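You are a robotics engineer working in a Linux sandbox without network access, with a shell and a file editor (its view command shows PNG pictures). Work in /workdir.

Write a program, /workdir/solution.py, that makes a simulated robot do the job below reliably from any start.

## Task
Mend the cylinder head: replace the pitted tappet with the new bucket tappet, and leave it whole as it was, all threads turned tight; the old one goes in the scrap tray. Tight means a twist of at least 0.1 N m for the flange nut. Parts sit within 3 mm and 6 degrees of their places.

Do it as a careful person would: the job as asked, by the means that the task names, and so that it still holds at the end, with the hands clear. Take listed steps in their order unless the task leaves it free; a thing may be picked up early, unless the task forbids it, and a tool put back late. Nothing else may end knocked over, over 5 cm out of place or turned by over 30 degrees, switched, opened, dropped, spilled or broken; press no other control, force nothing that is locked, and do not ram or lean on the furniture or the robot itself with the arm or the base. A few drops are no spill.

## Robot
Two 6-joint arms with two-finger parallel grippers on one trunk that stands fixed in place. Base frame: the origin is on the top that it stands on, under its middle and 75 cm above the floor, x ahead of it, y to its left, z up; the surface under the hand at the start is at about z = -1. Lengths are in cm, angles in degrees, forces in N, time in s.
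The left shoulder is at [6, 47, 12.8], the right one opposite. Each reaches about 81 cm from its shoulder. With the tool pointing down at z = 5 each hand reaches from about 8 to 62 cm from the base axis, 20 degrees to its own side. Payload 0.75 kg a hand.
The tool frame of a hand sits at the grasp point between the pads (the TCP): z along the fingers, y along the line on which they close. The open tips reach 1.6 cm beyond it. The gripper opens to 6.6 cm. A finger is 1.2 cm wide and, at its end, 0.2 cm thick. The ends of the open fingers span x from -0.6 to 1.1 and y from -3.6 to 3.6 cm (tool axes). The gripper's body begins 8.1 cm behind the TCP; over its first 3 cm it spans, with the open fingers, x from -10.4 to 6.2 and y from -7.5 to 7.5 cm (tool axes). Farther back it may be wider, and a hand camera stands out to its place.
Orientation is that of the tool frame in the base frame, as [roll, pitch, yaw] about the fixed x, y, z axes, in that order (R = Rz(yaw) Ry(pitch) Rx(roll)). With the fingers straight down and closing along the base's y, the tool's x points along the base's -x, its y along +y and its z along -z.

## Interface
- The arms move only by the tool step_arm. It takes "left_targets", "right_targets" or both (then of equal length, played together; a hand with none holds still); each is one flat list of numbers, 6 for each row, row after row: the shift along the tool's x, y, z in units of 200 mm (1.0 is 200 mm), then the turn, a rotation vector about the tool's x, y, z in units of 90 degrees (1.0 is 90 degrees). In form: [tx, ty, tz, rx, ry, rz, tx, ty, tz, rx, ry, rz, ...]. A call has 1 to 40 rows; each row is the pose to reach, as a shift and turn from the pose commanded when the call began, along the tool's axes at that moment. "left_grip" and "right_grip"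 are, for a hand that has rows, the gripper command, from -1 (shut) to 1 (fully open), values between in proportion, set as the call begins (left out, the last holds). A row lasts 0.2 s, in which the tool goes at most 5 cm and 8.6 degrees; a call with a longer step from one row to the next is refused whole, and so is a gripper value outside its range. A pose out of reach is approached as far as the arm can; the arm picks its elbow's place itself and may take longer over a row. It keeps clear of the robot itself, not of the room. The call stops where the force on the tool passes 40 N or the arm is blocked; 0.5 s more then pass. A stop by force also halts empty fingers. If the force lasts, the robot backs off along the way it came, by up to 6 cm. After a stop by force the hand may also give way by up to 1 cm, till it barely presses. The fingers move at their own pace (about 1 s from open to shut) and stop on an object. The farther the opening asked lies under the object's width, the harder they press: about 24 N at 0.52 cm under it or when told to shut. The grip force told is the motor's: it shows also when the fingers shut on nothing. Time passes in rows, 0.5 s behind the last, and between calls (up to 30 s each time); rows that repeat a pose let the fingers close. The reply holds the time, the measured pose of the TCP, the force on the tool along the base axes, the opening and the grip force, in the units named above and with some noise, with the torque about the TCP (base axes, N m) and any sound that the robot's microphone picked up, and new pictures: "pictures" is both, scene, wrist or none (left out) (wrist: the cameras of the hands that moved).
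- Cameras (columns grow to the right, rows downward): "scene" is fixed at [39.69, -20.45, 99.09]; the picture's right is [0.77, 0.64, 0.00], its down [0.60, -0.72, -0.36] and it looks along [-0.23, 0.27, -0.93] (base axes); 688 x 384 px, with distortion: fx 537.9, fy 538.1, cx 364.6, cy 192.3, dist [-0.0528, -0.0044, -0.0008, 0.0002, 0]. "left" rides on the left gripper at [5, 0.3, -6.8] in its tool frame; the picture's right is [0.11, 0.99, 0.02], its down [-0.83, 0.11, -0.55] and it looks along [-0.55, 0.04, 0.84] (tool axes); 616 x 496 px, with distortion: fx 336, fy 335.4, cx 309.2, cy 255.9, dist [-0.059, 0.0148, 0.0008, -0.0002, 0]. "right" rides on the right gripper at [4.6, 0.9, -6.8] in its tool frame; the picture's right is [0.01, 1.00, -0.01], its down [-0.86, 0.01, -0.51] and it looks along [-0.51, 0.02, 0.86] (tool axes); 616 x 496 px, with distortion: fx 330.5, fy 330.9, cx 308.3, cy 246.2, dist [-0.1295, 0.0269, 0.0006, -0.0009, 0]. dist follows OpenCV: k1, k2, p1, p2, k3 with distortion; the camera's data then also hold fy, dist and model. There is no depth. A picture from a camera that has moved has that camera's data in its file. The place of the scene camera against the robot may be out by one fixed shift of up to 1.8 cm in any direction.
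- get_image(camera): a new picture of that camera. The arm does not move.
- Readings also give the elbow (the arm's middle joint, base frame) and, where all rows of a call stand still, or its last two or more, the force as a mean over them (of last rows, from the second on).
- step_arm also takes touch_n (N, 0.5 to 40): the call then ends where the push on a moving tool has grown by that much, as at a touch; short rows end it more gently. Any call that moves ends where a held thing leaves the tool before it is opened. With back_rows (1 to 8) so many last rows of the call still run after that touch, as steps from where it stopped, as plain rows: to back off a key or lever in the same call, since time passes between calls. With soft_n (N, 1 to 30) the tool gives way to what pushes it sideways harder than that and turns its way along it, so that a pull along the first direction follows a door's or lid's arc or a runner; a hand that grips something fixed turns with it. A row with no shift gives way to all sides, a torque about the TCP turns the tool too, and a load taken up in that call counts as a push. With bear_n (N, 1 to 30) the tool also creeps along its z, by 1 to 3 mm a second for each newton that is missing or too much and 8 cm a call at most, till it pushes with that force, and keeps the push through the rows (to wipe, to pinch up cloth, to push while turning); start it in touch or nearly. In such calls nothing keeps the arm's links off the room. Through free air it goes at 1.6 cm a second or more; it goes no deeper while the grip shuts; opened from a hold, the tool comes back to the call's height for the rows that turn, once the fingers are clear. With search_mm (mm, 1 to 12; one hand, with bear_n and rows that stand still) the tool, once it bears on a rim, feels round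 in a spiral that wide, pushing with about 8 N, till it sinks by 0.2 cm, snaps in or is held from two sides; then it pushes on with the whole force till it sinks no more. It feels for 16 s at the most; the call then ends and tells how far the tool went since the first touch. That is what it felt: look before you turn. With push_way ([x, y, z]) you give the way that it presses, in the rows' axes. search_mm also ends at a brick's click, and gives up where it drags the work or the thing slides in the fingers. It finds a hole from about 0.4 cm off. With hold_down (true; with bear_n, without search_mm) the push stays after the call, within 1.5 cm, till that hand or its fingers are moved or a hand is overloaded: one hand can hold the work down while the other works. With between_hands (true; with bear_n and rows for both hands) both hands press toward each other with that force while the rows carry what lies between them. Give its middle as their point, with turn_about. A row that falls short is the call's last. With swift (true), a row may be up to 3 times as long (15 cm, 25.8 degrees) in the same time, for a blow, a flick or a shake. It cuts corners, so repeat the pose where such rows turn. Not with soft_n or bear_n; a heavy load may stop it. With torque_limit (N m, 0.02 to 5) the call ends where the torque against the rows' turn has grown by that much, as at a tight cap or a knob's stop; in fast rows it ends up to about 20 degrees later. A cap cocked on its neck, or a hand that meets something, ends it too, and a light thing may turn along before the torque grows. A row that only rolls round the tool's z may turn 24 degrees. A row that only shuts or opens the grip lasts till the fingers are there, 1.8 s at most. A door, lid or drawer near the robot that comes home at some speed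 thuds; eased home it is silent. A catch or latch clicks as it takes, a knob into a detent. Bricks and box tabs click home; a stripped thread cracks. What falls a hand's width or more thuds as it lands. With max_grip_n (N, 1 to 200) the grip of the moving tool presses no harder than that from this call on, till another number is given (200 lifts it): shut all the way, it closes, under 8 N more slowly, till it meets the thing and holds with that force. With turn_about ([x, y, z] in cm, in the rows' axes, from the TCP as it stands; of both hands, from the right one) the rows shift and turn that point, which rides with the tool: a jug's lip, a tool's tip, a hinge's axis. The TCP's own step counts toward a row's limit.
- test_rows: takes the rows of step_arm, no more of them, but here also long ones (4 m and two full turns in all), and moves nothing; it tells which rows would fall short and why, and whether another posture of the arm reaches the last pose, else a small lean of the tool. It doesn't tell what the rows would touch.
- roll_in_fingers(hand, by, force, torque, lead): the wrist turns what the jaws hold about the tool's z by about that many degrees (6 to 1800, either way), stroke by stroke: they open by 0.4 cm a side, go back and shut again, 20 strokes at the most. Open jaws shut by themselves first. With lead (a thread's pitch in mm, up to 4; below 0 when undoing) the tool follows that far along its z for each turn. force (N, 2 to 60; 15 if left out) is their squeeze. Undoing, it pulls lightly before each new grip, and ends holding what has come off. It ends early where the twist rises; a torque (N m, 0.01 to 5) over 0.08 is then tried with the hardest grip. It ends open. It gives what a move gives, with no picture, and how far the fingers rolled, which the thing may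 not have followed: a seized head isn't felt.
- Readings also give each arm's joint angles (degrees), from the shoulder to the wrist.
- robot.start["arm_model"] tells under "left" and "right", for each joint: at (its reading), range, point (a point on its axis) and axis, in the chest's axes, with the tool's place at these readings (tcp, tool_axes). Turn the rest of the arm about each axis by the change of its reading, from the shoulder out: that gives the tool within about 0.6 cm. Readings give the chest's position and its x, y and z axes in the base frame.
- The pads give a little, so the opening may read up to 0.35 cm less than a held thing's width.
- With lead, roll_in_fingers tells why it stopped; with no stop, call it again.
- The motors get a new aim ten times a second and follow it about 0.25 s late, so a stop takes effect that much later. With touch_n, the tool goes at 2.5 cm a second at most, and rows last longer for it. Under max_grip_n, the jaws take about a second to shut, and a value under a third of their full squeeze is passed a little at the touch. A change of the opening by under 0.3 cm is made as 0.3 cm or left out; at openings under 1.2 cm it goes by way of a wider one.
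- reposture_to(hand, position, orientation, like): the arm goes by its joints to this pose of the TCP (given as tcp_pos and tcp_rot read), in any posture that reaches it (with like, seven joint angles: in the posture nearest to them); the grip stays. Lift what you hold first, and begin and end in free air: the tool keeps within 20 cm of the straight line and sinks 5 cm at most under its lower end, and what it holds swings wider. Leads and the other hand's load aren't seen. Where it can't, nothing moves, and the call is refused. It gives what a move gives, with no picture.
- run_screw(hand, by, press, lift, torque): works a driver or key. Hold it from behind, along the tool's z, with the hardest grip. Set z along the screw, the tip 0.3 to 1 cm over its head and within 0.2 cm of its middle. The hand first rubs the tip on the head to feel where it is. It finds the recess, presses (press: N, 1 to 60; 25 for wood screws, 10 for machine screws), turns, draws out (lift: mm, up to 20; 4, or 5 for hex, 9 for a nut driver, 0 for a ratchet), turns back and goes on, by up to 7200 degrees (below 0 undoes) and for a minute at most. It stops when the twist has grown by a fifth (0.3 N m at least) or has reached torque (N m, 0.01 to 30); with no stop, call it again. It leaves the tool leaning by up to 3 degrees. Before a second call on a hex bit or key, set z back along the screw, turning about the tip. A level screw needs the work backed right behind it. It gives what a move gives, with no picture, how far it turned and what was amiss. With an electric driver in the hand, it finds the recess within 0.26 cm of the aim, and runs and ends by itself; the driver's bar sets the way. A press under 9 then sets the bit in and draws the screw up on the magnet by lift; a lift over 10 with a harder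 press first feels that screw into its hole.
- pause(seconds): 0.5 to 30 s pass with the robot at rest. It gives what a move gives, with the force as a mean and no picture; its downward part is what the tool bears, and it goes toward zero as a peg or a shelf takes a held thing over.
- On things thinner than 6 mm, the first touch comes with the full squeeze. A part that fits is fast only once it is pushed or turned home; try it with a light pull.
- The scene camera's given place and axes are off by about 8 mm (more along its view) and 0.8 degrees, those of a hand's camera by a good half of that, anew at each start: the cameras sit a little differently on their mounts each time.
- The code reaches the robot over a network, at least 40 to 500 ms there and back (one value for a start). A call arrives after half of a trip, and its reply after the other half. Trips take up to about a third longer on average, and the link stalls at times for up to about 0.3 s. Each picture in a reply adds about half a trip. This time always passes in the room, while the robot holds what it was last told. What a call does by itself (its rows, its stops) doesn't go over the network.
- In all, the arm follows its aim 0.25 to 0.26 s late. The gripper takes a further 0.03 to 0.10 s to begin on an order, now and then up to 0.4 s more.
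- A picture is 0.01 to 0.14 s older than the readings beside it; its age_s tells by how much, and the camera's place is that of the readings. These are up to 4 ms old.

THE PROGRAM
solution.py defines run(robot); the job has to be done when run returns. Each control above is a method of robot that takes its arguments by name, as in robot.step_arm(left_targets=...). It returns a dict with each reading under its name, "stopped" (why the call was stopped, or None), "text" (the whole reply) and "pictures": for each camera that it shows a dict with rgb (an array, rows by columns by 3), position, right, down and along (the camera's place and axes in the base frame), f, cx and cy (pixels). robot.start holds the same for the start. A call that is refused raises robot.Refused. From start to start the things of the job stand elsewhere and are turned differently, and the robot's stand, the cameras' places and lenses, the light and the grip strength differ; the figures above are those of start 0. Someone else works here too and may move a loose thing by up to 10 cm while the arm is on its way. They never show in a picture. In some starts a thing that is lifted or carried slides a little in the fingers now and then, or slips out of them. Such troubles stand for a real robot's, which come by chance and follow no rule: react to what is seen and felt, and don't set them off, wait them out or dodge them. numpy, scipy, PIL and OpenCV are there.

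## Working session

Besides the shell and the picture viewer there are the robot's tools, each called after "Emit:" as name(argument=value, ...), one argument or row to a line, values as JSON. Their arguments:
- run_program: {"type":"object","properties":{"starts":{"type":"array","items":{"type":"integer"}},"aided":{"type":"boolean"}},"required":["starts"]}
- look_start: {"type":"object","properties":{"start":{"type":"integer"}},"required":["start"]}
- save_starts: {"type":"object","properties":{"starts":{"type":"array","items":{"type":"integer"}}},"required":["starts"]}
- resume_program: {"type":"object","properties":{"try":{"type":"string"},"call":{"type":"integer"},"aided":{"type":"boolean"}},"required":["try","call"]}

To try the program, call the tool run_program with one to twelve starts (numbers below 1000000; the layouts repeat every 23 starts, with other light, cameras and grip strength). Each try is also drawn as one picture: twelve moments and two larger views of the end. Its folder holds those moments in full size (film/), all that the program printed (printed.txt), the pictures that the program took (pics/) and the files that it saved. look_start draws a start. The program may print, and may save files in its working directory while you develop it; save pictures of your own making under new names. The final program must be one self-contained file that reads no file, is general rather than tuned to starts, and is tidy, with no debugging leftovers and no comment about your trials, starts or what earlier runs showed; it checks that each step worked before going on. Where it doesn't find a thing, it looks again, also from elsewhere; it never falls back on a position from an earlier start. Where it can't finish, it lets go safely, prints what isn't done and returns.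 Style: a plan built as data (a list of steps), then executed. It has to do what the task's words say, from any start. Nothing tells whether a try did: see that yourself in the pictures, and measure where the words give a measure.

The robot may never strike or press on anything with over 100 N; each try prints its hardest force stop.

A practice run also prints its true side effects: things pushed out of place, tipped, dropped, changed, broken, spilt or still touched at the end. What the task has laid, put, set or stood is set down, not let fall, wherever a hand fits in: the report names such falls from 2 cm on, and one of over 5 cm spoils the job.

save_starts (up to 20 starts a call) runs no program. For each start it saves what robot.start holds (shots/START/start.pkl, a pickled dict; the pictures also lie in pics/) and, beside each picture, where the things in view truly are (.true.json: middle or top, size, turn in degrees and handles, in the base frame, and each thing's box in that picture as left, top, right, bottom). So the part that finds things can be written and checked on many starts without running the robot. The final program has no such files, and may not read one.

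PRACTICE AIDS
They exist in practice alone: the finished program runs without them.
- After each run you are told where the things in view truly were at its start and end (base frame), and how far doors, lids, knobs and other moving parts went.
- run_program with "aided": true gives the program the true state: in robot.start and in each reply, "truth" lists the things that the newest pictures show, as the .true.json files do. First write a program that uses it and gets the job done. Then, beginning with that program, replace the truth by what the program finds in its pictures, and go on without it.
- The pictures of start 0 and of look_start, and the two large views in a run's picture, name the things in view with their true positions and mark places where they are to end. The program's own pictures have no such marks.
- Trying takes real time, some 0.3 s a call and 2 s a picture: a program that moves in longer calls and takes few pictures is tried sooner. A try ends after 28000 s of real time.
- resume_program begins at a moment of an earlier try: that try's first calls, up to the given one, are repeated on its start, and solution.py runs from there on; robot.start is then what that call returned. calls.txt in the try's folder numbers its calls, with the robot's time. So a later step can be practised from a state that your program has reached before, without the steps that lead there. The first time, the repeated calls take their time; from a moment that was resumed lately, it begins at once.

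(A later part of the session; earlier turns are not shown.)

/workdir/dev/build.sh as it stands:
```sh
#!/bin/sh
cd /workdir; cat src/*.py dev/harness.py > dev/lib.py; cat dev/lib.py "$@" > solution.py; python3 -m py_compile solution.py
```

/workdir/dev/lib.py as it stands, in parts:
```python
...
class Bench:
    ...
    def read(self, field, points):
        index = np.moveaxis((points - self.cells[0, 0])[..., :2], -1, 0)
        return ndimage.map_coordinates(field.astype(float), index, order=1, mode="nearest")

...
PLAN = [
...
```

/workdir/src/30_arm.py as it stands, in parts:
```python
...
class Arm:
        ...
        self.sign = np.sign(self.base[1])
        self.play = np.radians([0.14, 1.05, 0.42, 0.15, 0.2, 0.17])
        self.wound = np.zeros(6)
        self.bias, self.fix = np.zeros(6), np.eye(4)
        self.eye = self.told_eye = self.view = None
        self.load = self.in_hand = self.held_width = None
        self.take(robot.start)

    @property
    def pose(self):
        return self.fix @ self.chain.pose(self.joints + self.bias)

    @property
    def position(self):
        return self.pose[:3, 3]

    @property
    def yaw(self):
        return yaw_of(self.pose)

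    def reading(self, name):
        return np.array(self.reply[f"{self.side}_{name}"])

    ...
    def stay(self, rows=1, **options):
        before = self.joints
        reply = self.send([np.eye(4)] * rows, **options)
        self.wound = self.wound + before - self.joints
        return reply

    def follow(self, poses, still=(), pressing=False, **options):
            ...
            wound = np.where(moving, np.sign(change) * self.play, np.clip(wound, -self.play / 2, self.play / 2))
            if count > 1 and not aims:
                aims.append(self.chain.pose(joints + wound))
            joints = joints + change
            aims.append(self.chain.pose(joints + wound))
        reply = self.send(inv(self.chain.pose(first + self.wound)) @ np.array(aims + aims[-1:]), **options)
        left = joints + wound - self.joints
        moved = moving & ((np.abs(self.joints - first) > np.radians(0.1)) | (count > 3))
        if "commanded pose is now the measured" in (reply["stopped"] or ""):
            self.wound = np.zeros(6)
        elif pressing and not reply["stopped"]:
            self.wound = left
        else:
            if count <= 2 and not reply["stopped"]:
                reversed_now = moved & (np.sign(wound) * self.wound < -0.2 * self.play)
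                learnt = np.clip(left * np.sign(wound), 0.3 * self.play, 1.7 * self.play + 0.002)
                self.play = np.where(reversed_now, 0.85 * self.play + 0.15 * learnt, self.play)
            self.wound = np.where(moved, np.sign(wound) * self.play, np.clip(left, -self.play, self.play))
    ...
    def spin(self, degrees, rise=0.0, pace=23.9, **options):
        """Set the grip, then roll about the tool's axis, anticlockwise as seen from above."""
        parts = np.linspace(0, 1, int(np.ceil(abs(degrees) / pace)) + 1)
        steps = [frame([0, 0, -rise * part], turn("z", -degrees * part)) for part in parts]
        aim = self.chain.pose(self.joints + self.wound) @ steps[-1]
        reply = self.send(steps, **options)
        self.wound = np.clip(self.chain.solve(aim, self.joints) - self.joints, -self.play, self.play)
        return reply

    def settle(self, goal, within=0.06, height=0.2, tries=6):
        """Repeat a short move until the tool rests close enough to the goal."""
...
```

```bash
            known, unseen = self.risks(arm, np.array(up + level + descent), opening, 1.6)
            cost = effort + known[len(up):-len(descent)].max() + 0.15 * unseen.sum()
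            best = min(best, (cost, up + level[:1] + level + level[-1:] + descent), key=lambda way: way[0])
        trace("  route", arm.side, goal[:3, 3], yaw_of(goal), "cost", best[0], "top", max(p[2, 3] for p in best[1]), len(best[1]))
        return best[1]

    def travel(self, arm, goal, grip=None, look=False):
        """Bring a hand to a pose in free air, after the other hand has made way."""
        if self.busy not in (None, arm) and not self.busy.load:
            self.travel(self.busy, self.home(self.busy))
        self.busy = arm
        if not self.head.covers(goal[:3, 3], 2):
            arm.fix = np.eye(4)
        for _ in range(4):
            reply = arm.follow(self.route(arm, goal, max(arm.opening, grip or 0)), grip=grip, look=look)
            if norm(goal[:3, 3] - arm.position) < 1.5:
                return
            trace("  SHORT", goal[:3, 3] - arm.position, reply["stopped"])
            if reply["stopped"]:
                arm.move(shifted(arm.pose, 2 * UP))
        raise Trouble(f"the {arm.side} hand does not get where it should")

    def look_at(self, arm, point, distance, unlike=()):
        """A view of a point from about that far, and from another side than the given views."""
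        sight = arm.eye[:3, 3] + distance * arm.eye[:3, :3] @ unit(np.array([0, -0.15, 1]))
        poses = np.array([frame(point - down(yaw, lean) @ sight, down(yaw, lean))
                          for yaw in range(0, 360, 20) for lean in (20, 10, 0, -12, -24)])
        eyes = (poses @ arm.eye)[:, :3, 3]
        extra = 0.3 * (1 - unit(eyes - point)[:, 2]) + 2.0 * self.head.hides(point, eyes)
        extra += sum(0.3 * (between(unit(eyes - point), unit(view.pose[:3, 3] - point)) < 25) for view in unlike)
        cost, index = self.cheapest(arm, poses, OPEN, extra, margin=1.0)
        if cost > 1.6:
            return None
        self.travel(arm, poses[index], grip=None if arm.load else OPEN, look=True)
        return self.look(arm)


E
cat > src/70_hands.py <<'E'
# ---------------------------------------------------------------------------------------------------- handling

class Hands(Workplace):
    """Finding, taking, carrying and seating parts."""
    LEANS = (0, -10, 10, -20, 20, -32, 32)
    CLEAR_MATCH = 0.5

    def sight(self, view, part, near, reach):
        """The pose of a resting part if a view shows it near a pose, else None."""
        turns = {NUT: range(-24, 25, 12), TAPPET: [0]}.get(part.kind, range(-6, 7, 3))
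        steps = np.arange(-reach, reach + 0.01, 0.15)
        pose = best_match(view, part.shape, [frame(near[:3, 3], turn("z", yaw) @ near[:3, :3]) for yaw in turns],
                          grid(steps, steps, [0]).reshape(-1, 3))
        pose, score = fit_shape(view, part.shape, pose, [1, 1, 0.05, 0.01, 0.01, 10])
        trace_part("  sight", self, view, part, pose, "score", score, "moved", pose[:3, 3] - near[:3, 3])
        return pose if score > self.CLEAR_MATCH else None

    def candidates(self, views, part, middle, reach):
        """Where on the bench the views suggest that a part stands, best first."""
        steps = [np.arange(-limit, limit, 0.3) for limit in np.broadcast_to(reach, 2)]
        spots = grid(steps[0] + middle[0], steps[1] + middle[1], [self.head.bench])[:, :, 0]
        turns = {NUT: range(0, 60, 20), TAPPET: [0]}.get(part.kind, range(-90, 90, 6))
        poses = [frame(part.height * UP, turn("z", yaw_of(part.pose) + yaw)) for yaw in turns]
        found = search(views, part.shape, poses, spots, self.bench.shown, 0.6 * (len(views) > 1))
        taken, poses = [other.position for other in self.parts.values() if other.state == LOOSE and other is not part], []
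        for score, pose in found:
            if self.bench.openness(pose[None, :3, 3])[0] > 0.15 and all(norm(pose[:3, 3] - spot) > 1.5 for spot in taken):
                taken.append(pose[:3, 3])
                poses.append(pose)
                trace("  candidate", part.name, score, pose[:3, 3]) if len(poses) < 4 else None
        return poses

    def confirm(self, part, poses):
        """Take a closer look at likely poses until one proves to be the part."""
        for pose in poses:
            arm = min((arm for arm in self.arms if not arm.load), key=lambda arm: norm(arm.base - pose[:3, 3]))
            view = self.look_at(arm, pose[:3, 3], 15) or self.look_at(arm, pose[:3, 3], 24)
            pose = view and self.sight(view, part, pose, 1.5)
            if pose is not None:
                part.pose, part.state = pose, LOOSE
                return True
        return False

    def find(self, part):
        """Search the bench around the place where a part was last known to be."""
        part.state = LOST
        middle = np.r_[part.position[:2], self.head.bench + 1]
        for point in middle + np.r_[np.zeros((1, 3)), 11 * circle(5), 24 * circle(8)]:
            if self.bench.openness(point[None])[0] < 0.25:
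                continue
            arm = min((arm for arm in self.arms if not arm.load), key=lambda arm: norm(arm.base - point))
            view = self.look_at(arm, point, 27)
            if view and self.confirm(part, self.candidates([view], part, point, 18)[:2]):
                return
        raise Trouble(f"the {part.name} was not found")

    def check_hold(self, arm):
        """See how the part lies in the fingers now."""
        part, view = arm.load, self.look(arm)
        view.fingers = np.zeros_like(view.fingers)
        last, axes = view.tool @ arm.in_hand, view.tool[:3, :3]
        pad = view.tool @ frame([0.3, 0, TIP - 0.5])
        tilts = np.arange(-30, 31, 2 if part.kind is SHAFT else 6)
        slides = grid(np.arange(-0.9, 0.91, 0.15), [0], np.arange(-0.6, 1.21, 0.15)).reshape(-1, 3)
        pose = best_match(view, part.shape, [pad @ frame(axes=turn("y", tilt)) @ inv(pad) @ last for tilt in tilts],
                          slides @ axes.T, 0.002 * np.abs(tilts)[:, None] + 0.08 * norm(slides, axis=1))
        pose, score = fit_shape(view, part.shape, pose, [0.2, 0.05, 0.1, 1, 3, 1], axes)
        trace_part("  hold", self, view, part, pose, "score", score, "slid", axes.T @ (pose - last)[:3, 3], np.degrees(axes.T @ rotation_vector(pose[:3, :3] @ last[:3, :3].T)))
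        if score > self.CLEAR_MATCH:
            arm.in_hand = inv(view.tool) @ pose
        part.pose = view.tool @ arm.in_hand

    def close_on(self, arm, part):
        arm.stay(grip=0, look=True)
        self.look(arm)
        if abs(arm.opening + 0.1 - part.kind.width * part.size) > 0.3:
            arm.stay(2, grip=part.kind.opening)
            arm.move(shifted(arm.pose, 3 * UP), 1.0)
            raise Trouble(f"the fingers did not close on the {part.name}")
        self.note_load(arm, part)

    def note_load(self, arm, part):
        """The pads have drawn the part to the middle and square to them."""
        in_hand = inv(arm.pose) @ part.pose
        normal = in_hand[:3, :3] @ unit(in_hand[1, :3] * (FLAT if part.round else [0, 1, 0]))
        arm.in_hand = frame(in_hand[:3, 3] * [1, 0, 1], rotation(np.cross(normal, [0, 1, 0])) @ in_hand[:3, :3])
        if part.kind is NUT:
            arm.in_hand = arm.in_hand @ frame(axes=turn("z", wrap(yaw_of(inv(arm.in_hand)), 60)))
        arm.load, arm.held_width, part.state = part, arm.opening, HELD
        self.check_hold(arm)

    def let_go(self, arm):
        """Open the fingers, ease the push and rise."""
        part, arm.load = arm.load, None
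        part.state = LOOSE
        arm.move(arm.pose, grip=part.kind.opening)
        arm.move(shifted(arm.pose, 3.5 * UP), 1.0, look=True)

    def take_out(self, arm, part):
        """Grip a part in its place on the head and lift it clear."""
        holds, leans = part.holds((0, -5, 5, -10, 10, -16, -22))
        cost, index = self.cheapest(arm, part.pose @ holds, part.kind.opening, 0.01 * np.abs(leans), spare=part)
        part.home_hold, goal = holds[index], part.pose @ holds[index]
        trace(" take_out", part.name, "cost", cost, "yaw", yaw_of(goal), "lean", leans[index])
        above = shifted(goal, (part.kind.depth + part.kind.block[3] + 0.7) * UP)
        self.travel(arm, shifted(above, max(0, self.head.at(0, 0, 8.2)[2] - above[2, 3]) * UP), part.kind.opening, True)
        self.look(arm)
        if arm.position[2] > above[2, 3] + 1.5:
            arm.settle(frame([*goal[:2, 3], arm.position[2]], goal[:3, :3]), 0.2, 1.0)
            arm.move(above, 1.0, look=True)
            self.look(arm)
        arm.settle(above, 0.12, 0.3)
        arm.move(goal, 0.4)
        arm.settle(goal, 0.15, 0.2, 2)
        self.close_on(arm, part)
        arm.move(shifted(arm.pose, (part.kind.entry + 1.2) * UP), 0.3)

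    def pick(self, arm, part, hold):
        """Pick a part off the bench; False if it turns out to lie otherwise than was thought."""
        for height, reach in ((4.0, 1.5), (part.kind.depth + 0.8, 0.45)):
            before = part.pose
            self.travel(arm, shifted(part.pose @ hold, height * UP), part.kind.opening, True)
            pose = self.sight(self.look(arm), part, part.pose, reach)
            if pose is None:
                part.state = LOST
                return False
            part.pose = pose
            if askew(pose, before) > 15 and not part.round:
                return False
        goal = part.pose @ hold
        arm.settle(shifted(goal, height * UP), 0.1, 0.3)
        arm.move(goal, 0.4)
        arm.settle(goal, 0.12, 0.17, 3)
        self.close_on(arm, part)
        arm.move(shifted(arm.pose, 2 * UP), 0.7)
        return True

    def fetch(self, part, arms, holds, extra=0.0, limit=1.3):
        """Find a loose part and pick it up in the easiest way; gives the arm, or None if no way is easy enough."""
        for _ in range(6):
            if part.state == LOST:
                self.find(part)
            cost, index, arm = min(((*self.cheapest(arm, part.pose @ holds, part.kind.opening, extra, spare=part), arm)
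                                    for arm in arms if not arm.load), key=lambda choice: choice[0])
            trace(" fetch", part.name, arm.side, "cost", cost, "yaw", yaw_of(part.pose @ holds[index]), holds[index][2, 2])
            if cost > limit:
                return None
            if self.pick(arm, part, holds[index]):
                return arm
        raise Trouble(f"the {part.name} does not stay where it was seen")

    def take_anyhow(self, part, arms):
        holds, leans = part.holds(self.LEANS)
        arm = self.holder(part) or self.fetch(part, arms, holds, 0.008 * np.abs(leans), 2.0)
        if arm is None:
            raise Trouble(f"the {part.name} lies out of reach")
        return arm

    def holder(self, part):
        return next((arm for arm in self.arms if arm.load is part), None)

    def free_place(self, arm, taker):
        """A pose for the held part on bare bench, where the given arm can take it again."""
        part = arm.load
        spots = self.bench.cells[::2, ::2].reshape(-1, 3)
        room, edge = self.bench.room(spots)
        for other in self.parts.values():
            if other.state == LOOSE:
                room = np.minimum(room, other.distance(spots))
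        room = room - norm(part.kind.block[:3])
        cost = (0.06 * np.maximum(0, 3.5 - room) ** 2 + 0.025 * np.maximum(0, 10 - edge)
                + 0.004 * norm((spots - self.head.position) * FLAT, axis=1))
        spots, cost = spots[room > 0.8] + part.height * UP, cost[room > 0.8]
        if not len(spots):
            raise Trouble("there is no room on the bench")
        if taker is not arm:
            cost += taker.chain.strain(np.array([frame(spot, down(bearing(spot - taker.base))) for spot in spots]))
        yaws = yaw_of(part.pose) + np.arange(0, 360, 30)
        poses = np.array([frame(spot, turn("z", yaw)) for spot in spots for yaw in yaws])
        cost = (cost[:, None] + 0.0003 * np.abs(wrap(yaws - yaws[0]))).ravel()
        if not part.round:
            cost += taker.chain.strain(poses @ part.home_hold)
        cost, index = self.cheapest(arm, poses @ inv(arm.in_hand), part.kind.opening, cost)
        trace(" free_place", part.name, poses[index][:3, 3], "cost", cost)
        return poses[index]

    def press(self, arm, goal, pace=0.25, look=False):
        """Push down a little beyond a pose; tells how far above it the tool stays."""
        arm.move(shifted(goal, -0.45 * UP), pace, pressing=True, look=look)
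        trace("  press", arm.position - goal[:3, 3], arm.reading("contact_force"), arm.reply["stopped"])
        return arm.position[2] - goal[2, 3]

    def set_down(self, arm, pose):
        """Lower the held part until it stands, and let go."""
        part = arm.load
        goal = pose @ inv(arm.in_hand)
        self.travel(arm, shifted(goal, UP))
        for lower in (0, 0.45, 0.9):
            if self.press(arm, shifted(goal, -lower * UP)) > -0.22:
                break
        standing = frame(part.position, turn("z", yaw_of(part.pose)))
        self.let_go(arm)
        pose = self.sight(self.look(arm), part, standing, 0.6)
        part.pose, part.state = (standing, LOST) if pose is None else (pose, LOOSE)

    def park(self, arm, taker):
        """Stand the held part on a free place, after a look that the place is still free."""
        for _ in range(4):
            pose = self.free_place(arm, taker)
            self.travel(arm, shifted(pose @ inv(arm.in_hand), 7 * UP), look=True)
            if self.bench.still_bare(self.look(arm), pose[:3, 3], arm.load):
                break
        self.check_hold(arm)
        self.set_down(arm, pose)

    def take_for_fitting(self, arm, part):
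        """Get a part into the hand as it must be held to go in its place, by way of a better place if need be."""
        if self.holder(part) is arm and min(askew(hold, inv(arm.in_hand)) for hold in part.fitting_holds()) < 12:
            return
        for limit in (0.9, 1.3, 1.6):
            if not self.holder(part) and self.fetch(part, [arm], part.fitting_holds(), limit=limit):
                return
            self.park(self.take_anyhow(part, self.arms), arm)
        raise Trouble(f"the {part.name} cannot be gripped for fitting")

    def home_goal(self, arm, yaw=None):
        """The tool's pose that puts the held part in its place; a round part may go in at any turn."""
        part = arm.load
        goal = part.home @ inv(arm.in_hand)
        if not part.round:
            return goal
        yaw = yaw_of(part.home @ part.home_hold) if yaw is None else yaw
        return part.home @ frame(axes=turn("z", yaw - yaw_of(goal))) @ inv(arm.in_hand)

    def hover(self, arm, within, yaw=None, aside=np.zeros(3)):
        """Bring the held part to just above its place; aside keeps it off a neighbour on its way down."""
        part = arm.load
        low = (part.kind.entry * part.size + 0.5) * UP
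        high = (self.head.at(0, 0, STUD_TOP + 1.5)[2] + part.height - part.home[2, 3]) * UP
        if norm((part.position - part.home[:3, 3])[:2]) > 0.7:
            self.travel(arm, shifted(self.home_goal(arm, yaw), high + aside), look=True)
            self.check_hold(arm)
            if askew(self.home_goal(arm), part.home @ part.home_hold) > 12:
                raise Trouble(f"the {part.name} has turned in the fingers")
            arm.settle(shifted(self.home_goal(arm, yaw), high + aside), 0.2, 0.6)
        arm.move(shifted(self.home_goal(arm, yaw), low + aside / 2), 0.8, look=True)
        self.check_hold(arm)
        arm.settle(shifted(self.home_goal(arm, yaw), low), within, 0.25, 8)
        trace("  hover", part.name, arm.position - self.home_goal(arm, yaw)[:3, 3] - low, askew(arm.pose, self.home_goal(arm, yaw)))

    def seat(self, arm, aside=np.zeros(3)):
        """Lower the held part into its place, feeling for the way in where it does not go by itself."""
        part = arm.load
        entry = part.kind.entry * part.size
        for attempt in range(6):
            self.hover(arm, 0.06, aside=aside * (attempt == 0))
            goal = self.home_goal(arm)
            if self.press(arm, shifted(goal, (entry - 0.6) * UP), 0.2) > 0.05:
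                self.check_hold(arm)
                arm.stay(2, bear_n=6, search_mm=3)
                trace("  searched", arm.position - goal[:3, 3], arm.reply["stopped"])
                if arm.position[2] - goal[2, 3] > entry - 0.55:
                    continue
            for height in np.arange(0, entry - 0.6, 0.8)[::-1]:
                if height < arm.position[2] - goal[2, 3] and self.press(arm, shifted(goal, height * UP)) > 0.25:
                    break
            self.check_hold(arm)
            if part.position[2] - part.home[2, 3] < 0.45:
                self.let_go(arm)
                return
        arm.move(shifted(arm.pose, (entry + 1) * UP), 0.5)
        raise Trouble(f"the {part.name} does not go into its place")


E
cat > src/80_steps.py <<'E'
# ---------------------------------------------------------------------------------------------------- the repair

PITCH, STROKE = 0.125, 120
FREE_RISE = 0.73
TIGHT = 0.16
NUTS = [f"nut {number}" for number in (1, 2, 3, 4)]
CAPS = ["first bearing cap", "second bearing cap"]


class Repair(Hands):
    """The steps of the repair. Each can be tried again from wherever it broke off."""

    def __init__(self, robot):
        super().__init__(robot)
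        self.main = self.helper = self.tray = None
        self.scrapped = False

    def add_part(self, name, kind, *place):
        self.parts[name] = Part(name, kind, self.head.size, frame(self.head.at(*place), self.head.axes))
        return self.parts[name]

    def flange_seen(self, head):
        flange = Shape(head.size).prism(1.86 * circle(24)[:, ::-1] - [15.77, 0, 0], [1.25, 0, 0], 0.3)
        pose, steps = frame(head.at(0, 0, AXIS_HEIGHT), head.axes), [-0.2, 0, 0.2]
        return sum(edge_scores(view, view.edge_maps(2), flange, pose, grid(steps, steps, [0]).reshape(-1, 3)).max() ** 2
                   for view in self.views)

    def survey(self):
        self.views, self.calibration = [], None
        for arm in self.arms:
            self.calibrate(arm)
        self.head = max((Head(self.head.position, self.head.yaw - half, self.head.size) for half in (0, 180)),
                        key=self.flange_seen)
        self.main, self.helper = sorted(self.arms, key=lambda arm: norm(arm.base - self.head.position))
        self.bench = Bench(self.head, self.views)
        self.tray = self.bench.find_tray(self.views)
        for name, place in zip(NUTS, product(BEARINGS, (-STUD_SPAN, STUD_SPAN))):
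            nut = self.add_part(name, NUT, *place, NUT_TOP)
            nut.home_hold = nut.holds([0])[0][0]
        for name, bearing_x in zip(CAPS, BEARINGS):
            self.add_part(name, CAP, bearing_x, 0, CAP_TOP)
        self.add_part("camshaft", SHAFT, 0, 0, AXIS_HEIGHT)
        trace_survey(self)

    def lay_ready(self, name):
        """Find the new tappet and see to it that the main arm can take it."""
        new = self.parts.get(name)
        if new is None:
            new = self.add_part(name, TAPPET, 0, 0, TAPPET_TOP)
            new.state = LOST
            self.confirm(new, self.candidates(self.views, new, [15, 0], [35, 48])[:4])
        if new.state == LOST:
            self.find(new)
        if new.state == HELD or self.main.chain.strain(new.pose @ new.holds([0])[0]).min() > 0.4:
            self.park(self.take_anyhow(new, self.arms), self.main)

    def gauge(self, arm, nut):
        """See how high a nut sits on its stud and how it is turned; None if it is not there."""
        view = self.look(arm)
        pose = best_match(view, nut.shape, [nut.home @ frame(axes=turn("z", yaw)) for yaw in range(0, 60, 10)],
                          np.arange(-0.1, 1.1, 0.1)[:, None] * UP)
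        pose, score = fit_shape(view, nut.shape, pose, [0.02, 0.02, 0.5, 0.5, 0.5, 10])
        trace_part("  gauge", self, view, nut, pose, "score", score)
        if score < 0.4:
            return None
        nut.pose = frame([*nut.home[:2, 3], pose[2, 3]], turn("z", yaw_of(pose)))
        return float(np.clip(pose[2, 3] - nut.home[2, 3], 0, FREE_RISE * nut.size))

    @staticmethod
    def on_nut(nut, rise, yaw):
        return frame(nut.home[:3, 3] + (rise + TIP - NUT.depth) * UP, down(yaw))

    def stroke_start(self, flats, way):
        """The tool's yaw on a nut's flats from which a stroke stays clear of the wrist's limit and of the mast."""
        middle = -10 * self.main.sign - way * STROKE / 2
        return middle + wrap(flats - middle, 60)

    def engage(self, nut, way):
        """Bring the open fingers down beside a nut's flats; gives its rise."""
        arm = self.main
        self.travel(arm, self.on_nut(nut, 2.6, self.stroke_start(self.head.yaw + 90, way)), NUT.opening, True)
        rise = self.gauge(arm, nut)
        if rise is None:
            raise Trouble(f"{nut.name} is not seen on its stud")
        yaw = self.stroke_start(yaw_of(nut.pose), way)
        arm.settle(self.on_nut(nut, rise + 1.4, yaw), 0.12, 0.3)
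        arm.move(self.on_nut(nut, rise, yaw), 0.4)
        return rise, yaw

    def stroke(self, nut, rise, yaw, degrees, pace, **options):
        """Open, go back to the flats at that yaw, grip and turn."""
        arm = self.main
        if abs(yaw - arm.yaw) > 3 or arm.opening < 2:
            arm.spin(yaw - arm.yaw, grip=NUT.opening)
        arm.settle(self.on_nut(nut, rise, yaw), 0.22, 0.2, 3)
        lead = np.clip(rise + PITCH * degrees / 360, 0, FREE_RISE * nut.size) - rise
        reply = arm.spin(degrees, lead, pace, grip=0, **options)
        trace("  stroke", arm.position - self.on_nut(nut, rise + lead, yaw)[:3, 3], "rise", rise + lead, "turned", arm.yaw - yaw, "open", arm.opening, "T", arm.reading("torque")[2], reply["stopped"] or "")
        return rise + lead, reply

    def unscrew(self, name):
        nut, arm = self.parts[name], self.main
        if nut.state != FITTED:
            return
        rise, yaw = self.engage(nut, 1)
        for count in range(26):
            rise, _ = self.stroke(nut, rise, yaw, STROKE, 8 if count == 0 else 23.9)
            if rise < FREE_RISE * nut.size - 0.01:
                continue
            if arm.opening < 0.8:
                raise Trouble(f"the fingers have lost {name}")
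            held = arm.pose
            arm.move(shifted(held, 0.8 * UP), 0.3, pressing=True)
            trace("  lift test", arm.position[2] - held[2, 3])
            if arm.position[2] - held[2, 3] > 0.35:
                arm.move(shifted(held, 1.6 * UP), 0.4, look=True)
                if arm.position[2] - held[2, 3] > 1.0 and arm.opening > 0.8:
                    nut.pose = arm.pose @ inv(held) @ frame(nut.home[:3, 3] + rise * UP, turn("z", yaw_of(held)))
                    self.note_load(arm, nut)
                    return
            arm.move(held)
        raise Trouble(f"{name} does not come off")

    def lift_off(self, name):
        if self.parts[name].state == FITTED:
            self.take_out(self.main, self.parts[name])

    def put_aside(self, name):
        part = self.parts[name]
        if part.state != LOOSE:
            self.park(self.take_anyhow(part, self.arms), self.main)
        if part.state != LOOSE:
            raise Trouble(f"the {name} does not stand where it was put")

    def hold_aside(self, name):
        """The helping hand lifts the camshaft out and keeps it, unturned, low over its own side of the bench."""
        shaft, arm = self.parts[name], self.helper
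        if shaft.state == FITTED:
            self.take_out(arm, shaft)
        if shaft.state != HELD:
            return
        places = grid(np.arange(0, 45, 3), arm.sign * np.arange(27, 52, 3), [3, 5, 8, 14]).reshape(-1, 3)
        poses = np.array([frame(place + self.head.bench * UP, turn("z", yaw)) for place in places for yaw in range(0, 360, 20)])
        ends = np.abs(poses[:, 1, 3]) - 15 * np.abs(poses[:, 1, 0])
        extra = 0.02 * (poses[:, 2, 3] - self.head.bench) + 0.002 * np.abs(poses[:, 1, 3]) + 0.03 * np.maximum(0, 18 - ends)
        cost, index = self.cheapest(arm, poses @ inv(arm.in_hand), arm.opening, extra, margin=1.0)
        trace(" aside", poses[index][:3, 3], yaw_of(poses[index]), cost)
        self.travel(arm, poses[index] @ inv(arm.in_hand), look=True)
        self.check_hold(arm)

    def spot_pitted(self, name):
        """The pitted tappet is the one with a rusty top."""
        rust, views = np.zeros(len(SEATS)), []
        for along in (-4, 4, 0, -8, 8):
            view = self.look_at(self.main, self.head.at(along, 0, TAPPET_TOP), 20)
            if view is None:
                continue
            views.append(view)
            pixels = view.project(self.head.at(np.array([1.15 * circle(16) + [seat, 0, TAPPET_TOP] for seat in SEATS])))
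            warmth = view.sample(pixels, np.ascontiguousarray(self.bench.tints(view).real)) * view.shows(pixels)
            rust = np.maximum(rust, np.percentile(warmth, 60, axis=1))
            trace("  rust", rust)
            if len(views) > 1 and rust.max() > np.sort(rust)[-2] + 0.12:
                self.add_part(name, TAPPET, SEATS[rust.argmax()], 0, TAPPET_TOP)
                return
        raise Trouble("no tappet looks pitted")

    def tray_pose(self, arm):
        poses = np.array([frame(self.tray + arm.load.height * UP + shift, turn("z", yaw))
                          for shift in np.r_[np.zeros((1, 3)), 1.2 * circle(6)] for yaw in range(0, 360, 15)])
        extra = 0.05 * norm((poses[:, :3, 3] - self.tray) * FLAT, axis=1)
        cost, index = self.cheapest(arm, poses @ inv(arm.in_hand), TAPPET.opening, extra)
        trace(" tray_pose", arm.side, self.tray, cost)
        return poses[index] if cost < 1.1 else None

    def into_tray(self, arm):
        """Stand the held tappet in the tray if the tray is in reach and still in its place."""
        for _ in range(3):
            pose = None if self.tray is None else self.tray_pose(arm)
            if pose is None:
                return False
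            self.travel(arm, shifted(pose @ inv(arm.in_hand), 9 * UP), look=True)
            before, self.tray = self.tray, self.bench.find_tray([self.look(arm)])
            trace("  tray", before, self.tray)
            if self.tray is not None and norm(self.tray - before) < 1.5:
                self.check_hold(arm)
                self.set_down(arm, pose)
                self.scrapped = True
                return True
        return False

    def clear_away(self, name):
        old = self.parts[name]
        if old.state != LOOSE and not self.scrapped:
            arm = self.take_anyhow(old, self.arms)
            if not self.into_tray(arm):
                self.park(arm, self.nearest_arm(old.position if self.tray is None else self.tray))

    def nearest_arm(self, point):
        return min(self.arms, key=lambda arm: norm(arm.base - point))

    def scrap(self, name):
        old = self.parts[name]
        for _ in range(3):
            if self.scrapped:
                return
            if self.tray is None:
                raise Trouble("the scrap tray was not found")
            arm = self.nearest_arm(self.tray)
            holds, leans = old.holds(self.LEANS)
            arm = self.holder(old) or self.fetch(old, [arm], holds, 0.008 * np.abs(leans)) or self.take_anyhow(old, self.arms)
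            if not self.into_tray(arm):
                self.park(arm, arm if self.tray is None else self.nearest_arm(self.tray))
        raise Trouble(f"the {name} did not get into the tray")

    def check_seated(self, arm, part):
        view = self.look(arm)
        steps = np.arange(-0.3, 0.31, 0.15)
        pose = best_match(view, part.shape, [part.home], grid(steps, steps, [0, 0.2, 0.4]).reshape(-1, 3))
        pose, score = fit_shape(view, part.shape, pose, [0.1, 0.1, 0.3, 1, 1, 1])
        trace_part("  seated", self, view, part, pose, "score", score)
        part.pose, part.state = part.home, FITTED

    def fit_tappet(self, name, old_name):
        new, old = self.parts[name], self.parts[old_name]
        new.home, new.home_hold = old.home, old.home_hold
        self.take_for_fitting(self.main, new)
        seat = self.head.local(new.home[:3, 3])[0]
        gap = min((seat - bearing_x for bearing_x in BEARINGS), key=abs)
        self.seat(self.main, 0.3 * np.sign(gap) * self.head.axes[:, 0])
        self.check_seated(self.main, new)

    def put_back(self, name):
        part = self.parts[name]
        arm = self.helper if part.kind is SHAFT else self.main
        if arm.load:
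            arm.stay(look=True)
            self.check_hold(arm)
        self.take_for_fitting(arm, part)
        self.seat(arm)
        self.check_seated(arm, part)

    def screw_on(self, name):
        nut, arm = self.parts[name], self.main
        if nut.state == FITTED:
            rise, yaw = self.engage(nut, -1)
        else:
            self.take_for_fitting(arm, nut)
            rise, yaw = FREE_RISE * nut.size, self.stroke_start(self.head.yaw + 90, -1)
            self.hover(arm, 0.08, yaw)
            self.press(arm, shifted(self.home_goal(arm, yaw), (rise + 0.25) * UP), 0.15)
            arm.load, nut.state = None, FITTED
            arm.spin(-STROKE, -0.03, 12)
        for count in range(26):
            if count % 6 == 3:
                arm.spin(yaw - arm.yaw, grip=NUT.opening, look=True)
                self.gauge(arm, nut)
            rise, reply = self.stroke(nut, rise, yaw, -STROKE, 23.9 if rise > 0.2 else 8, torque_limit=TIGHT)
            if "torque" in (reply["stopped"] or ""):
                break
        arm.move(arm.pose, grip=NUT.opening)
        arm.move(shifted(arm.pose, 2.6 * UP), 1.0, look=True)
        self.gauge(arm, nut)

    def withdraw(self):
        if self.busy:
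            self.travel(self.busy, self.home(self.busy), look=True)


@dataclass(frozen=True)
class Step:
    title: str
    action: object
    names: tuple = ()

    def __str__(self):
        return self.title.format(*self.names)


def for_each(names, *steps):
    return [Step(title, action, (name,)) for name in names for title, action in steps]


PLAN = [
    Step("look over the bench", Repair.survey),
    Step("lay the {} ready", Repair.lay_ready, ("new tappet",)),
    *for_each(NUTS, ("unscrew {}", Repair.unscrew), ("put {} aside", Repair.put_aside)),
    *for_each(CAPS, ("lift off the {}", Repair.lift_off), ("put the {} aside", Repair.put_aside)),
    Step("lift out the {}", Repair.hold_aside, ("camshaft",)),
    Step("find the {}", Repair.spot_pitted, ("pitted tappet",)),
    Step("pull out the {}", Repair.lift_off, ("pitted tappet",)),
    Step("clear the {} away", Repair.clear_away, ("pitted tappet",)),
    Step("fit the {} in place of the {}", Repair.fit_tappet, ("new tappet", "pitted tappet")),
    *for_each(["camshaft"] + CAPS, ("put the {} back", Repair.put_back)),
    *for_each(NUTS, ("screw {} on", Repair.screw_on)),
    Step("put the {} in the scrap tray", Repair.scrap, ("pitted tappet",)),
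    Step("take the hands clear", Repair.withdraw),
]


def perform(repair, step, tries=4):
    for _ in range(tries):
        try:
            trace("STEP", step)
            return step.action(repair, *step.names)
        except Trouble as trouble:
            trace("TROUBLE", trouble)
            last = trouble
    raise last


def run(robot):
    repair = Repair(robot)
    trace_job(repair)
    for index, step in enumerate(PLAN):
        try:
            perform(repair, step)
        except Trouble as trouble:
            print(f"Stopped: {trouble}. Not done: {'; '.join(map(str, PLAN[index:index + 1]))}.")
            return
    print("The head is mended.")
E
python3 - <<'E'
import os; os.chdir('/workdir')
p='src/40_head.py'; s=open(p).read()
s=s.replace('''    def hides(self, points, view):
        """Whether the head's body stands between points and a camera."""''','''    def hides(self, points, eye):
        """Whether the head's body stands between points and an eye."""''').replace("self.local(view.pose[:3, 3]) - start","self.local(eye) - start")
open(p,'w').write(s)
p='src/50_bench.py'; s=open(p).read()
s=s.replace("~self.head.hides(points, view)","~self.head.hides(points, view.pose[:3, 3])")
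s=s.replace('''    def read(self, field''','''    def still_bare(self, view, point, part):
        """Whether the bench around a point looks bare, as far as a held part lets it be seen; if not, note that."""
        near = norm((self.cells - point) * FLAT, axis=-1) < norm(part.kind.block[:3]) + 1.2
        cover = np.zeros(view.grey.shape, np.uint8)
        cv2.fillConvexPoly(cover, cv2.convexHull(view.project(carry(part.pose, part.shape.points)).astype(np.int32)), 1)
        pixels = view.project(self.cells[near])
        pixels = pixels[view.shows(pixels) & (view.sample(pixels, cv2.dilate(cover, np.ones((21, 21)))) == 0)]
        covered = np.sum(view.sample(pixels, self.bare_pixels(view)) == 0) > 1 + 0.2 * len(pixels)
        trace("  still_bare", len(pixels), np.sum(view.sample(pixels, self.bare_pixels(view)) == 0))
        self.votes[near & covered] = -1
        return not covered

    def read(self, field''')
open(p,'w').write(s)
p='dev/harness.py'; s=open(p).read()
s+='''
_VIEWS=[]; _JOB=[None]; _TRUE={}
_NAMES={'nut':'flange nut','fir':'cam bearing cap','sec':'cam bearing cap','cam':'camshaft','new':'bucket tappet','pit':'pitted tappet'}
def trace_job(job): _JOB[0]=job
def trace_view(v):
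    a=v.arm; _VIEWS.append((_CALLS[0],a.side,v.pose,v.tool,v.opening,a.eye,a.load and a.load.name,a.in_hand,{n:(p.pose,p.state) for n,p in _JOB[0].parts.items()}))
def trace_survey(job):
    T={}
    for l in _LOG:
        for t in l[3].get('truth') or []:
            if 'centre' in t: T[t['name'],tuple(t['centre'])]=t
    h=job.head; trace('head',h.position,h.yaw,h.size,'main',job.main.side,'tray',job.tray)
    taps=np.array([t['centre'] for t in T.values() if 'tappet' in t['name'] and t['centre'][2]>5])
    if len(taps):
        caps=np.array([t['centre'] for t in T.values() if 'cap' in t['name']]); nuts=np.array([t['centre'] for t in T.values() if 'nut' in t['name']])
        P=np.r_[taps,caps,nuts]; L=h.local(P); M=np.array([[x,0] for x in SEATS+BEARINGS]+[[b,y] for b in BEARINGS for y in(-STUD_SPAN,STUD_SPAN)])
        m=M[norm(L[:,None,:2]-M,axis=2).argmin(1)]@[1,1j]; g,o=np.polyfit(m,P[:,:2]@[1,1j],1)
        z=np.mean([taps[:,2].mean()-(TAPPET_TOP-1.265)*h.size,caps[:,2].mean()-(CAP_TOP-.865)*h.size])
        _TRUE['T']=frame(h.position,h.axes)@inv(frame([o.real,o.imag,z],turn('z',np.degrees(np.angle(g)))))
        trace('true shaft yaw',[t['yaw'] for t in T.values() if t['name']=='camshaft'],'true size',abs(g))
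    save_state(job,'survey.pkl')
def trace_part(tag,job,view,part,pose,*more):
    h=job.head; c=carry(pose,np.array([-1.585,0,.17])*part.size if part.kind is SHAFT else -part.height/2*UP); out=[]
    if h.covers(c): out=['home',h.axes.T@(pose-part.home)[:3,3]]
    else: out=['at',c]
    out+=['tilt',round(between(pose[:3,2],UP),1)]
    if 'T' in _TRUE:
        t=truth(view.arm.reply,_NAMES[part.name[:3]],carry(inv(_TRUE['T']),c))
        if t:
            e=view.tool[:3,:3].T@(c-carry(_TRUE['T'],t[0][0])); dy=wrap(yaw_of(pose)-t[0][1]-yaw_of(_TRUE['T'])-30*(part.kind is NUT),60 if part.kind is NUT else 360)
            out+=['ERR',e,round(dy) if part.kind is not TAPPET else '','ttilt',t[0][2]]
    trace(tag,part.name,*out,*more)
_run=run
def run(robot):
    robot=Counting(robot)
    try: _run(robot)
    except Exception: trace('CRASH',traceback.format_exc()); print(traceback.format_exc()[-300:])
    finally:
        dump_log(); pickle.dump(_VIEWS,open('views.pkl','wb')); trace('END cpu',time.process_time())
'''
s=s.replace("        if isinstance(o,Counting): return 'robot'\n","        if isinstance(o,Counting): return 'robot'\n        if isinstance(o,Kind): return 'g:'+[n for n in('NUT','CAP','TAPPET','SHAFT') if globals()[n] is o][0]\n")
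open(p,'w').write(s)
E
dev/build.sh && python3 -m pyflakes solution.py 2>/dev/null | head; grep -n "torque" runs/011_start0/raw.txt | tail -2 | cut -c1-400
```

```text
58:99 step_arm right {'torque_limit': 0.15, 'right_grip': -1.0, 'pictures': 'wrist'} 252.0 [10.41, -8.54, 14.19] [178.9, 0.8, 90.0] [3.3, -1.8, 1.0] [0.05, -0.07, 0.09] 1.17 23.7 None []
60:101 step_arm right {'torque_limit': 0.15, 'right_grip': -1.0, 'pictures': 'wrist'} 257.7 [10.08, -8.53, 14.14] [-179.3, 0.7, 171.1] [-3.3, 0.5, 2.5] [0.4, -0.14, -0.05] 1.19 24.2 stopped in row 10 (right hand): the torque grew by the amount asked; the commanded pose is now the measured one ['stopped in row 10 (right hand): the torque grew by the amount asked; the commanded pose is now the measu
```

```bash
cd /workdir && python3 - <<'E'
p='src/30_arm.py'; s=open(p).read()
s=s.replace('''        self.wound = self.wound + before - self.joints
''','''        self.wound = (self.wound + before - self.joints) * self.keeps_aim
''').replace('''        if "commanded pose is now the measured" in (reply["stopped"] or ""):
''','''        if not self.keeps_aim:
''').replace('''- self.joints, -self.play, self.play)
        return reply

    def settle''','''- self.joints, -self.play, self.play) * self.keeps_aim
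        return reply

    def settle''').replace('''    def reading(self''','''    @property
    def keeps_aim(self):
        return "commanded pose is now the measured" not in self.reply["text"]

    def reading(self''')
open(p,'w').write(s)
E
dev/build.sh
```

```text
(no output)
```

Emit:
run_program(
  starts=[0,1],
  aided=true,
)

```text
start 0: the program ran to its end; ended at 2367 s after 864 calls; force stops 11, the hardest at 51 N; side effects: none; picture: runs/020_start0/film.png
truly, at the start (base frame, cm): bucket tappet middle [13.3, -15.1, 7.9], turned 93.0 degrees; bucket tappet middle [13.1, -11.4, 7.9], turned 93.0 degrees; bucket tappet middle [29.9, 6.3, 0.3], turned 49.0 degrees; bucket tappet middle [12.5, 1.7, 7.9], turned 93.0 degrees; bucket tappet middle [12.4, 5.4, 7.9], turned 93.0 degrees; camshaft middle [12.9, -6.4, 10.8], turned 93.0 degrees; cam bearing cap middle [13.0, -9.1, 11.5], turned 93.0 degrees; cam bearing cap middle [12.6, -0.6, 11.5], turned 93.0 degrees; flange nut middle [15.1, -9.0, 13.2], turned -100.0 degrees; flange nut middle [10.9, -9.1, 13.1], turned -119.0 degrees; flange nut middle [14.7, -0.5, 13.0], turned 93.0 degrees; flange nut middle [10.5, -0.7, 13.0], turned 93.0 degrees; pitted tappet middle [12.7, -3.0, 7.9], turned 93.0 degrees; scrap tray top [8.6, 18.5, -0.6], turned 167.0 degrees; camshaft rest middle [24.3, -37.2, 1.1], turned 73.0 degrees; red scrap tray middle [8.6, 18.5, 0.3], turned -13.0 degrees
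truly, at the end (base frame, cm): bucket tappet middle [13.3, -15.1, 7.9], turned 93.0 degrees; bucket tappet middle [13.1, -11.4, 7.9], turned 93.0 degrees; bucket tappet middle [12.7, -3.0, 7.9], turned -60.0 degrees; bucket tappet middle [12.5, 1.7, 7.9], turned 93.0 degrees; camshaft middle [12.9, -6.5, 10.8], turned 93.0 degrees; cam bearing cap middle [13.1, -9.0, 11.5], turned 92.0 degrees; cam bearing cap middle [12.6, -0.7, 11.5], turned 93.0 degrees; flange nut middle [15.1, -9.0, 13.0], turned -22.0 degrees; flange nut middle [10.9, -9.1, 13.0], turned 86.0 degrees; flange nut middle [14.7, -0.5, 13.0], turned 152.0 degrees; flange nut middle [10.5, -0.7, 13.0], turned 26.0 degrees; pitted tappet middle [26.1, -1.4, 0.3], turned 18.0 degrees; scrap tray top [8.6, 18.5, -0.6], turned 167.0 degrees; red scrap tray middle [8.6, 18.5, 0.3], turned -13.0 degrees; camshaft rest middle [24.3, -37.2, 1.1], turned 73.0 degrees; cylinder head leaflet middle [-17.7, -2.9, 11.4], turned 92.0 degrees
solution.py:667: RuntimeWarning: invalid value encountered in divide
  return (maps[direction, row, column] * shown).sum(axis=1) / np.maximum(shown.sum(axis=1), 0.6 * len(points))
Stopped: the pitted tappet did not get into the tray. Not done: put the pitted tappet in the scrap tray.

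start 1: the program ran to its end; ended at 1286 s after 357 calls; force stops 2, the hardest at 40 N; side effects: none; picture: runs/020_start1/film.png
truly, at the start (base frame, cm): bucket tappet middle [16.7, 4.3, 9.0], turned -97.0 degrees; bucket tappet middle [16.3, 0.6, 9.0], turned -97.0 degrees; bucket tappet middle [15.3, -7.9, 9.0], turned -97.0 degrees; bucket tappet middle [14.7, -12.7, 9.0], turned -97.0 degrees; bucket tappet middle [16.8, -25.3, 1.2], turned 155.0 degrees; camshaft middle [15.7, -4.5, 12.0], turned -97.0 degrees; cam bearing cap middle [16.0, -1.8, 12.7], turned -97.0 degrees; cam bearing cap middle [15.0, -10.3, 12.7], turned -97.0 degrees; flange nut middle [13.9, -1.5, 14.3], turned 148.0 degrees; flange nut middle [18.1, -2.0, 14.5], turned -166.0 degrees; flange nut middle [12.8, -10.1, 14.3], turned -97.0 degrees; flange nut middle [17.1, -10.6, 14.3], turned -97.0 degrees; scrap tray top [0.7, -25.6, 0.3], turned 59.0 degrees; cylinder head leaflet middle [43.4, -3.5, 13.2], turned -95.0 degrees; camshaft rest middle [7.3, 28.7, 2.1], turned -97.0 degrees; polish bottle middle [30.6, 81.8, 6.0], turned -97.0 degrees
truly, at the end (base frame, cm): bucket tappet middle [16.7, 4.3, 9.0], turned -96.0 degrees; bucket tappet middle [16.3, 0.6, 9.0], turned -97.0 degrees; bucket tappet middle [15.7, -4.2, 9.0], turned -97.0 degrees; bucket tappet middle [15.3, -7.9, 9.0], turned -97.0 degrees; bucket tappet middle [14.7, -12.7, 9.0], turned -97.0 degrees; bucket tappet middle [14.3, -16.4, 9.0], turned 28.0 degrees; camshaft middle [16.0, -3.2, 12.8], turned -97.0 degrees; cam bearing cap middle [40.2, -37.3, 0.8], turned -97.0 degrees; cam bearing cap middle [32.2, -43.3, 0.8], turned -97.0 degrees; flange nut middle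 [22.2, -29.1, 0.6], turned -91.0 degrees; flange nut middle [26.3, -33.1, 0.6], turned -166.0 degrees; flange nut middle [32.3, -35.2, 0.6], turned -98.0 degrees; flange nut middle [26.2, -39.2, 0.6], turned -98.0 degrees; pitted tappet middle [22.4, -23.2, 1.2], turned -90.0 degrees; scrap tray top [0.7, -25.6, 0.3], turned 59.0 degrees; cylinder head leaflet middle [43.4, -3.5, 13.2], turned -95.0 degrees
Stopped: the camshaft was not found. Not done: put the camshaft back.
```

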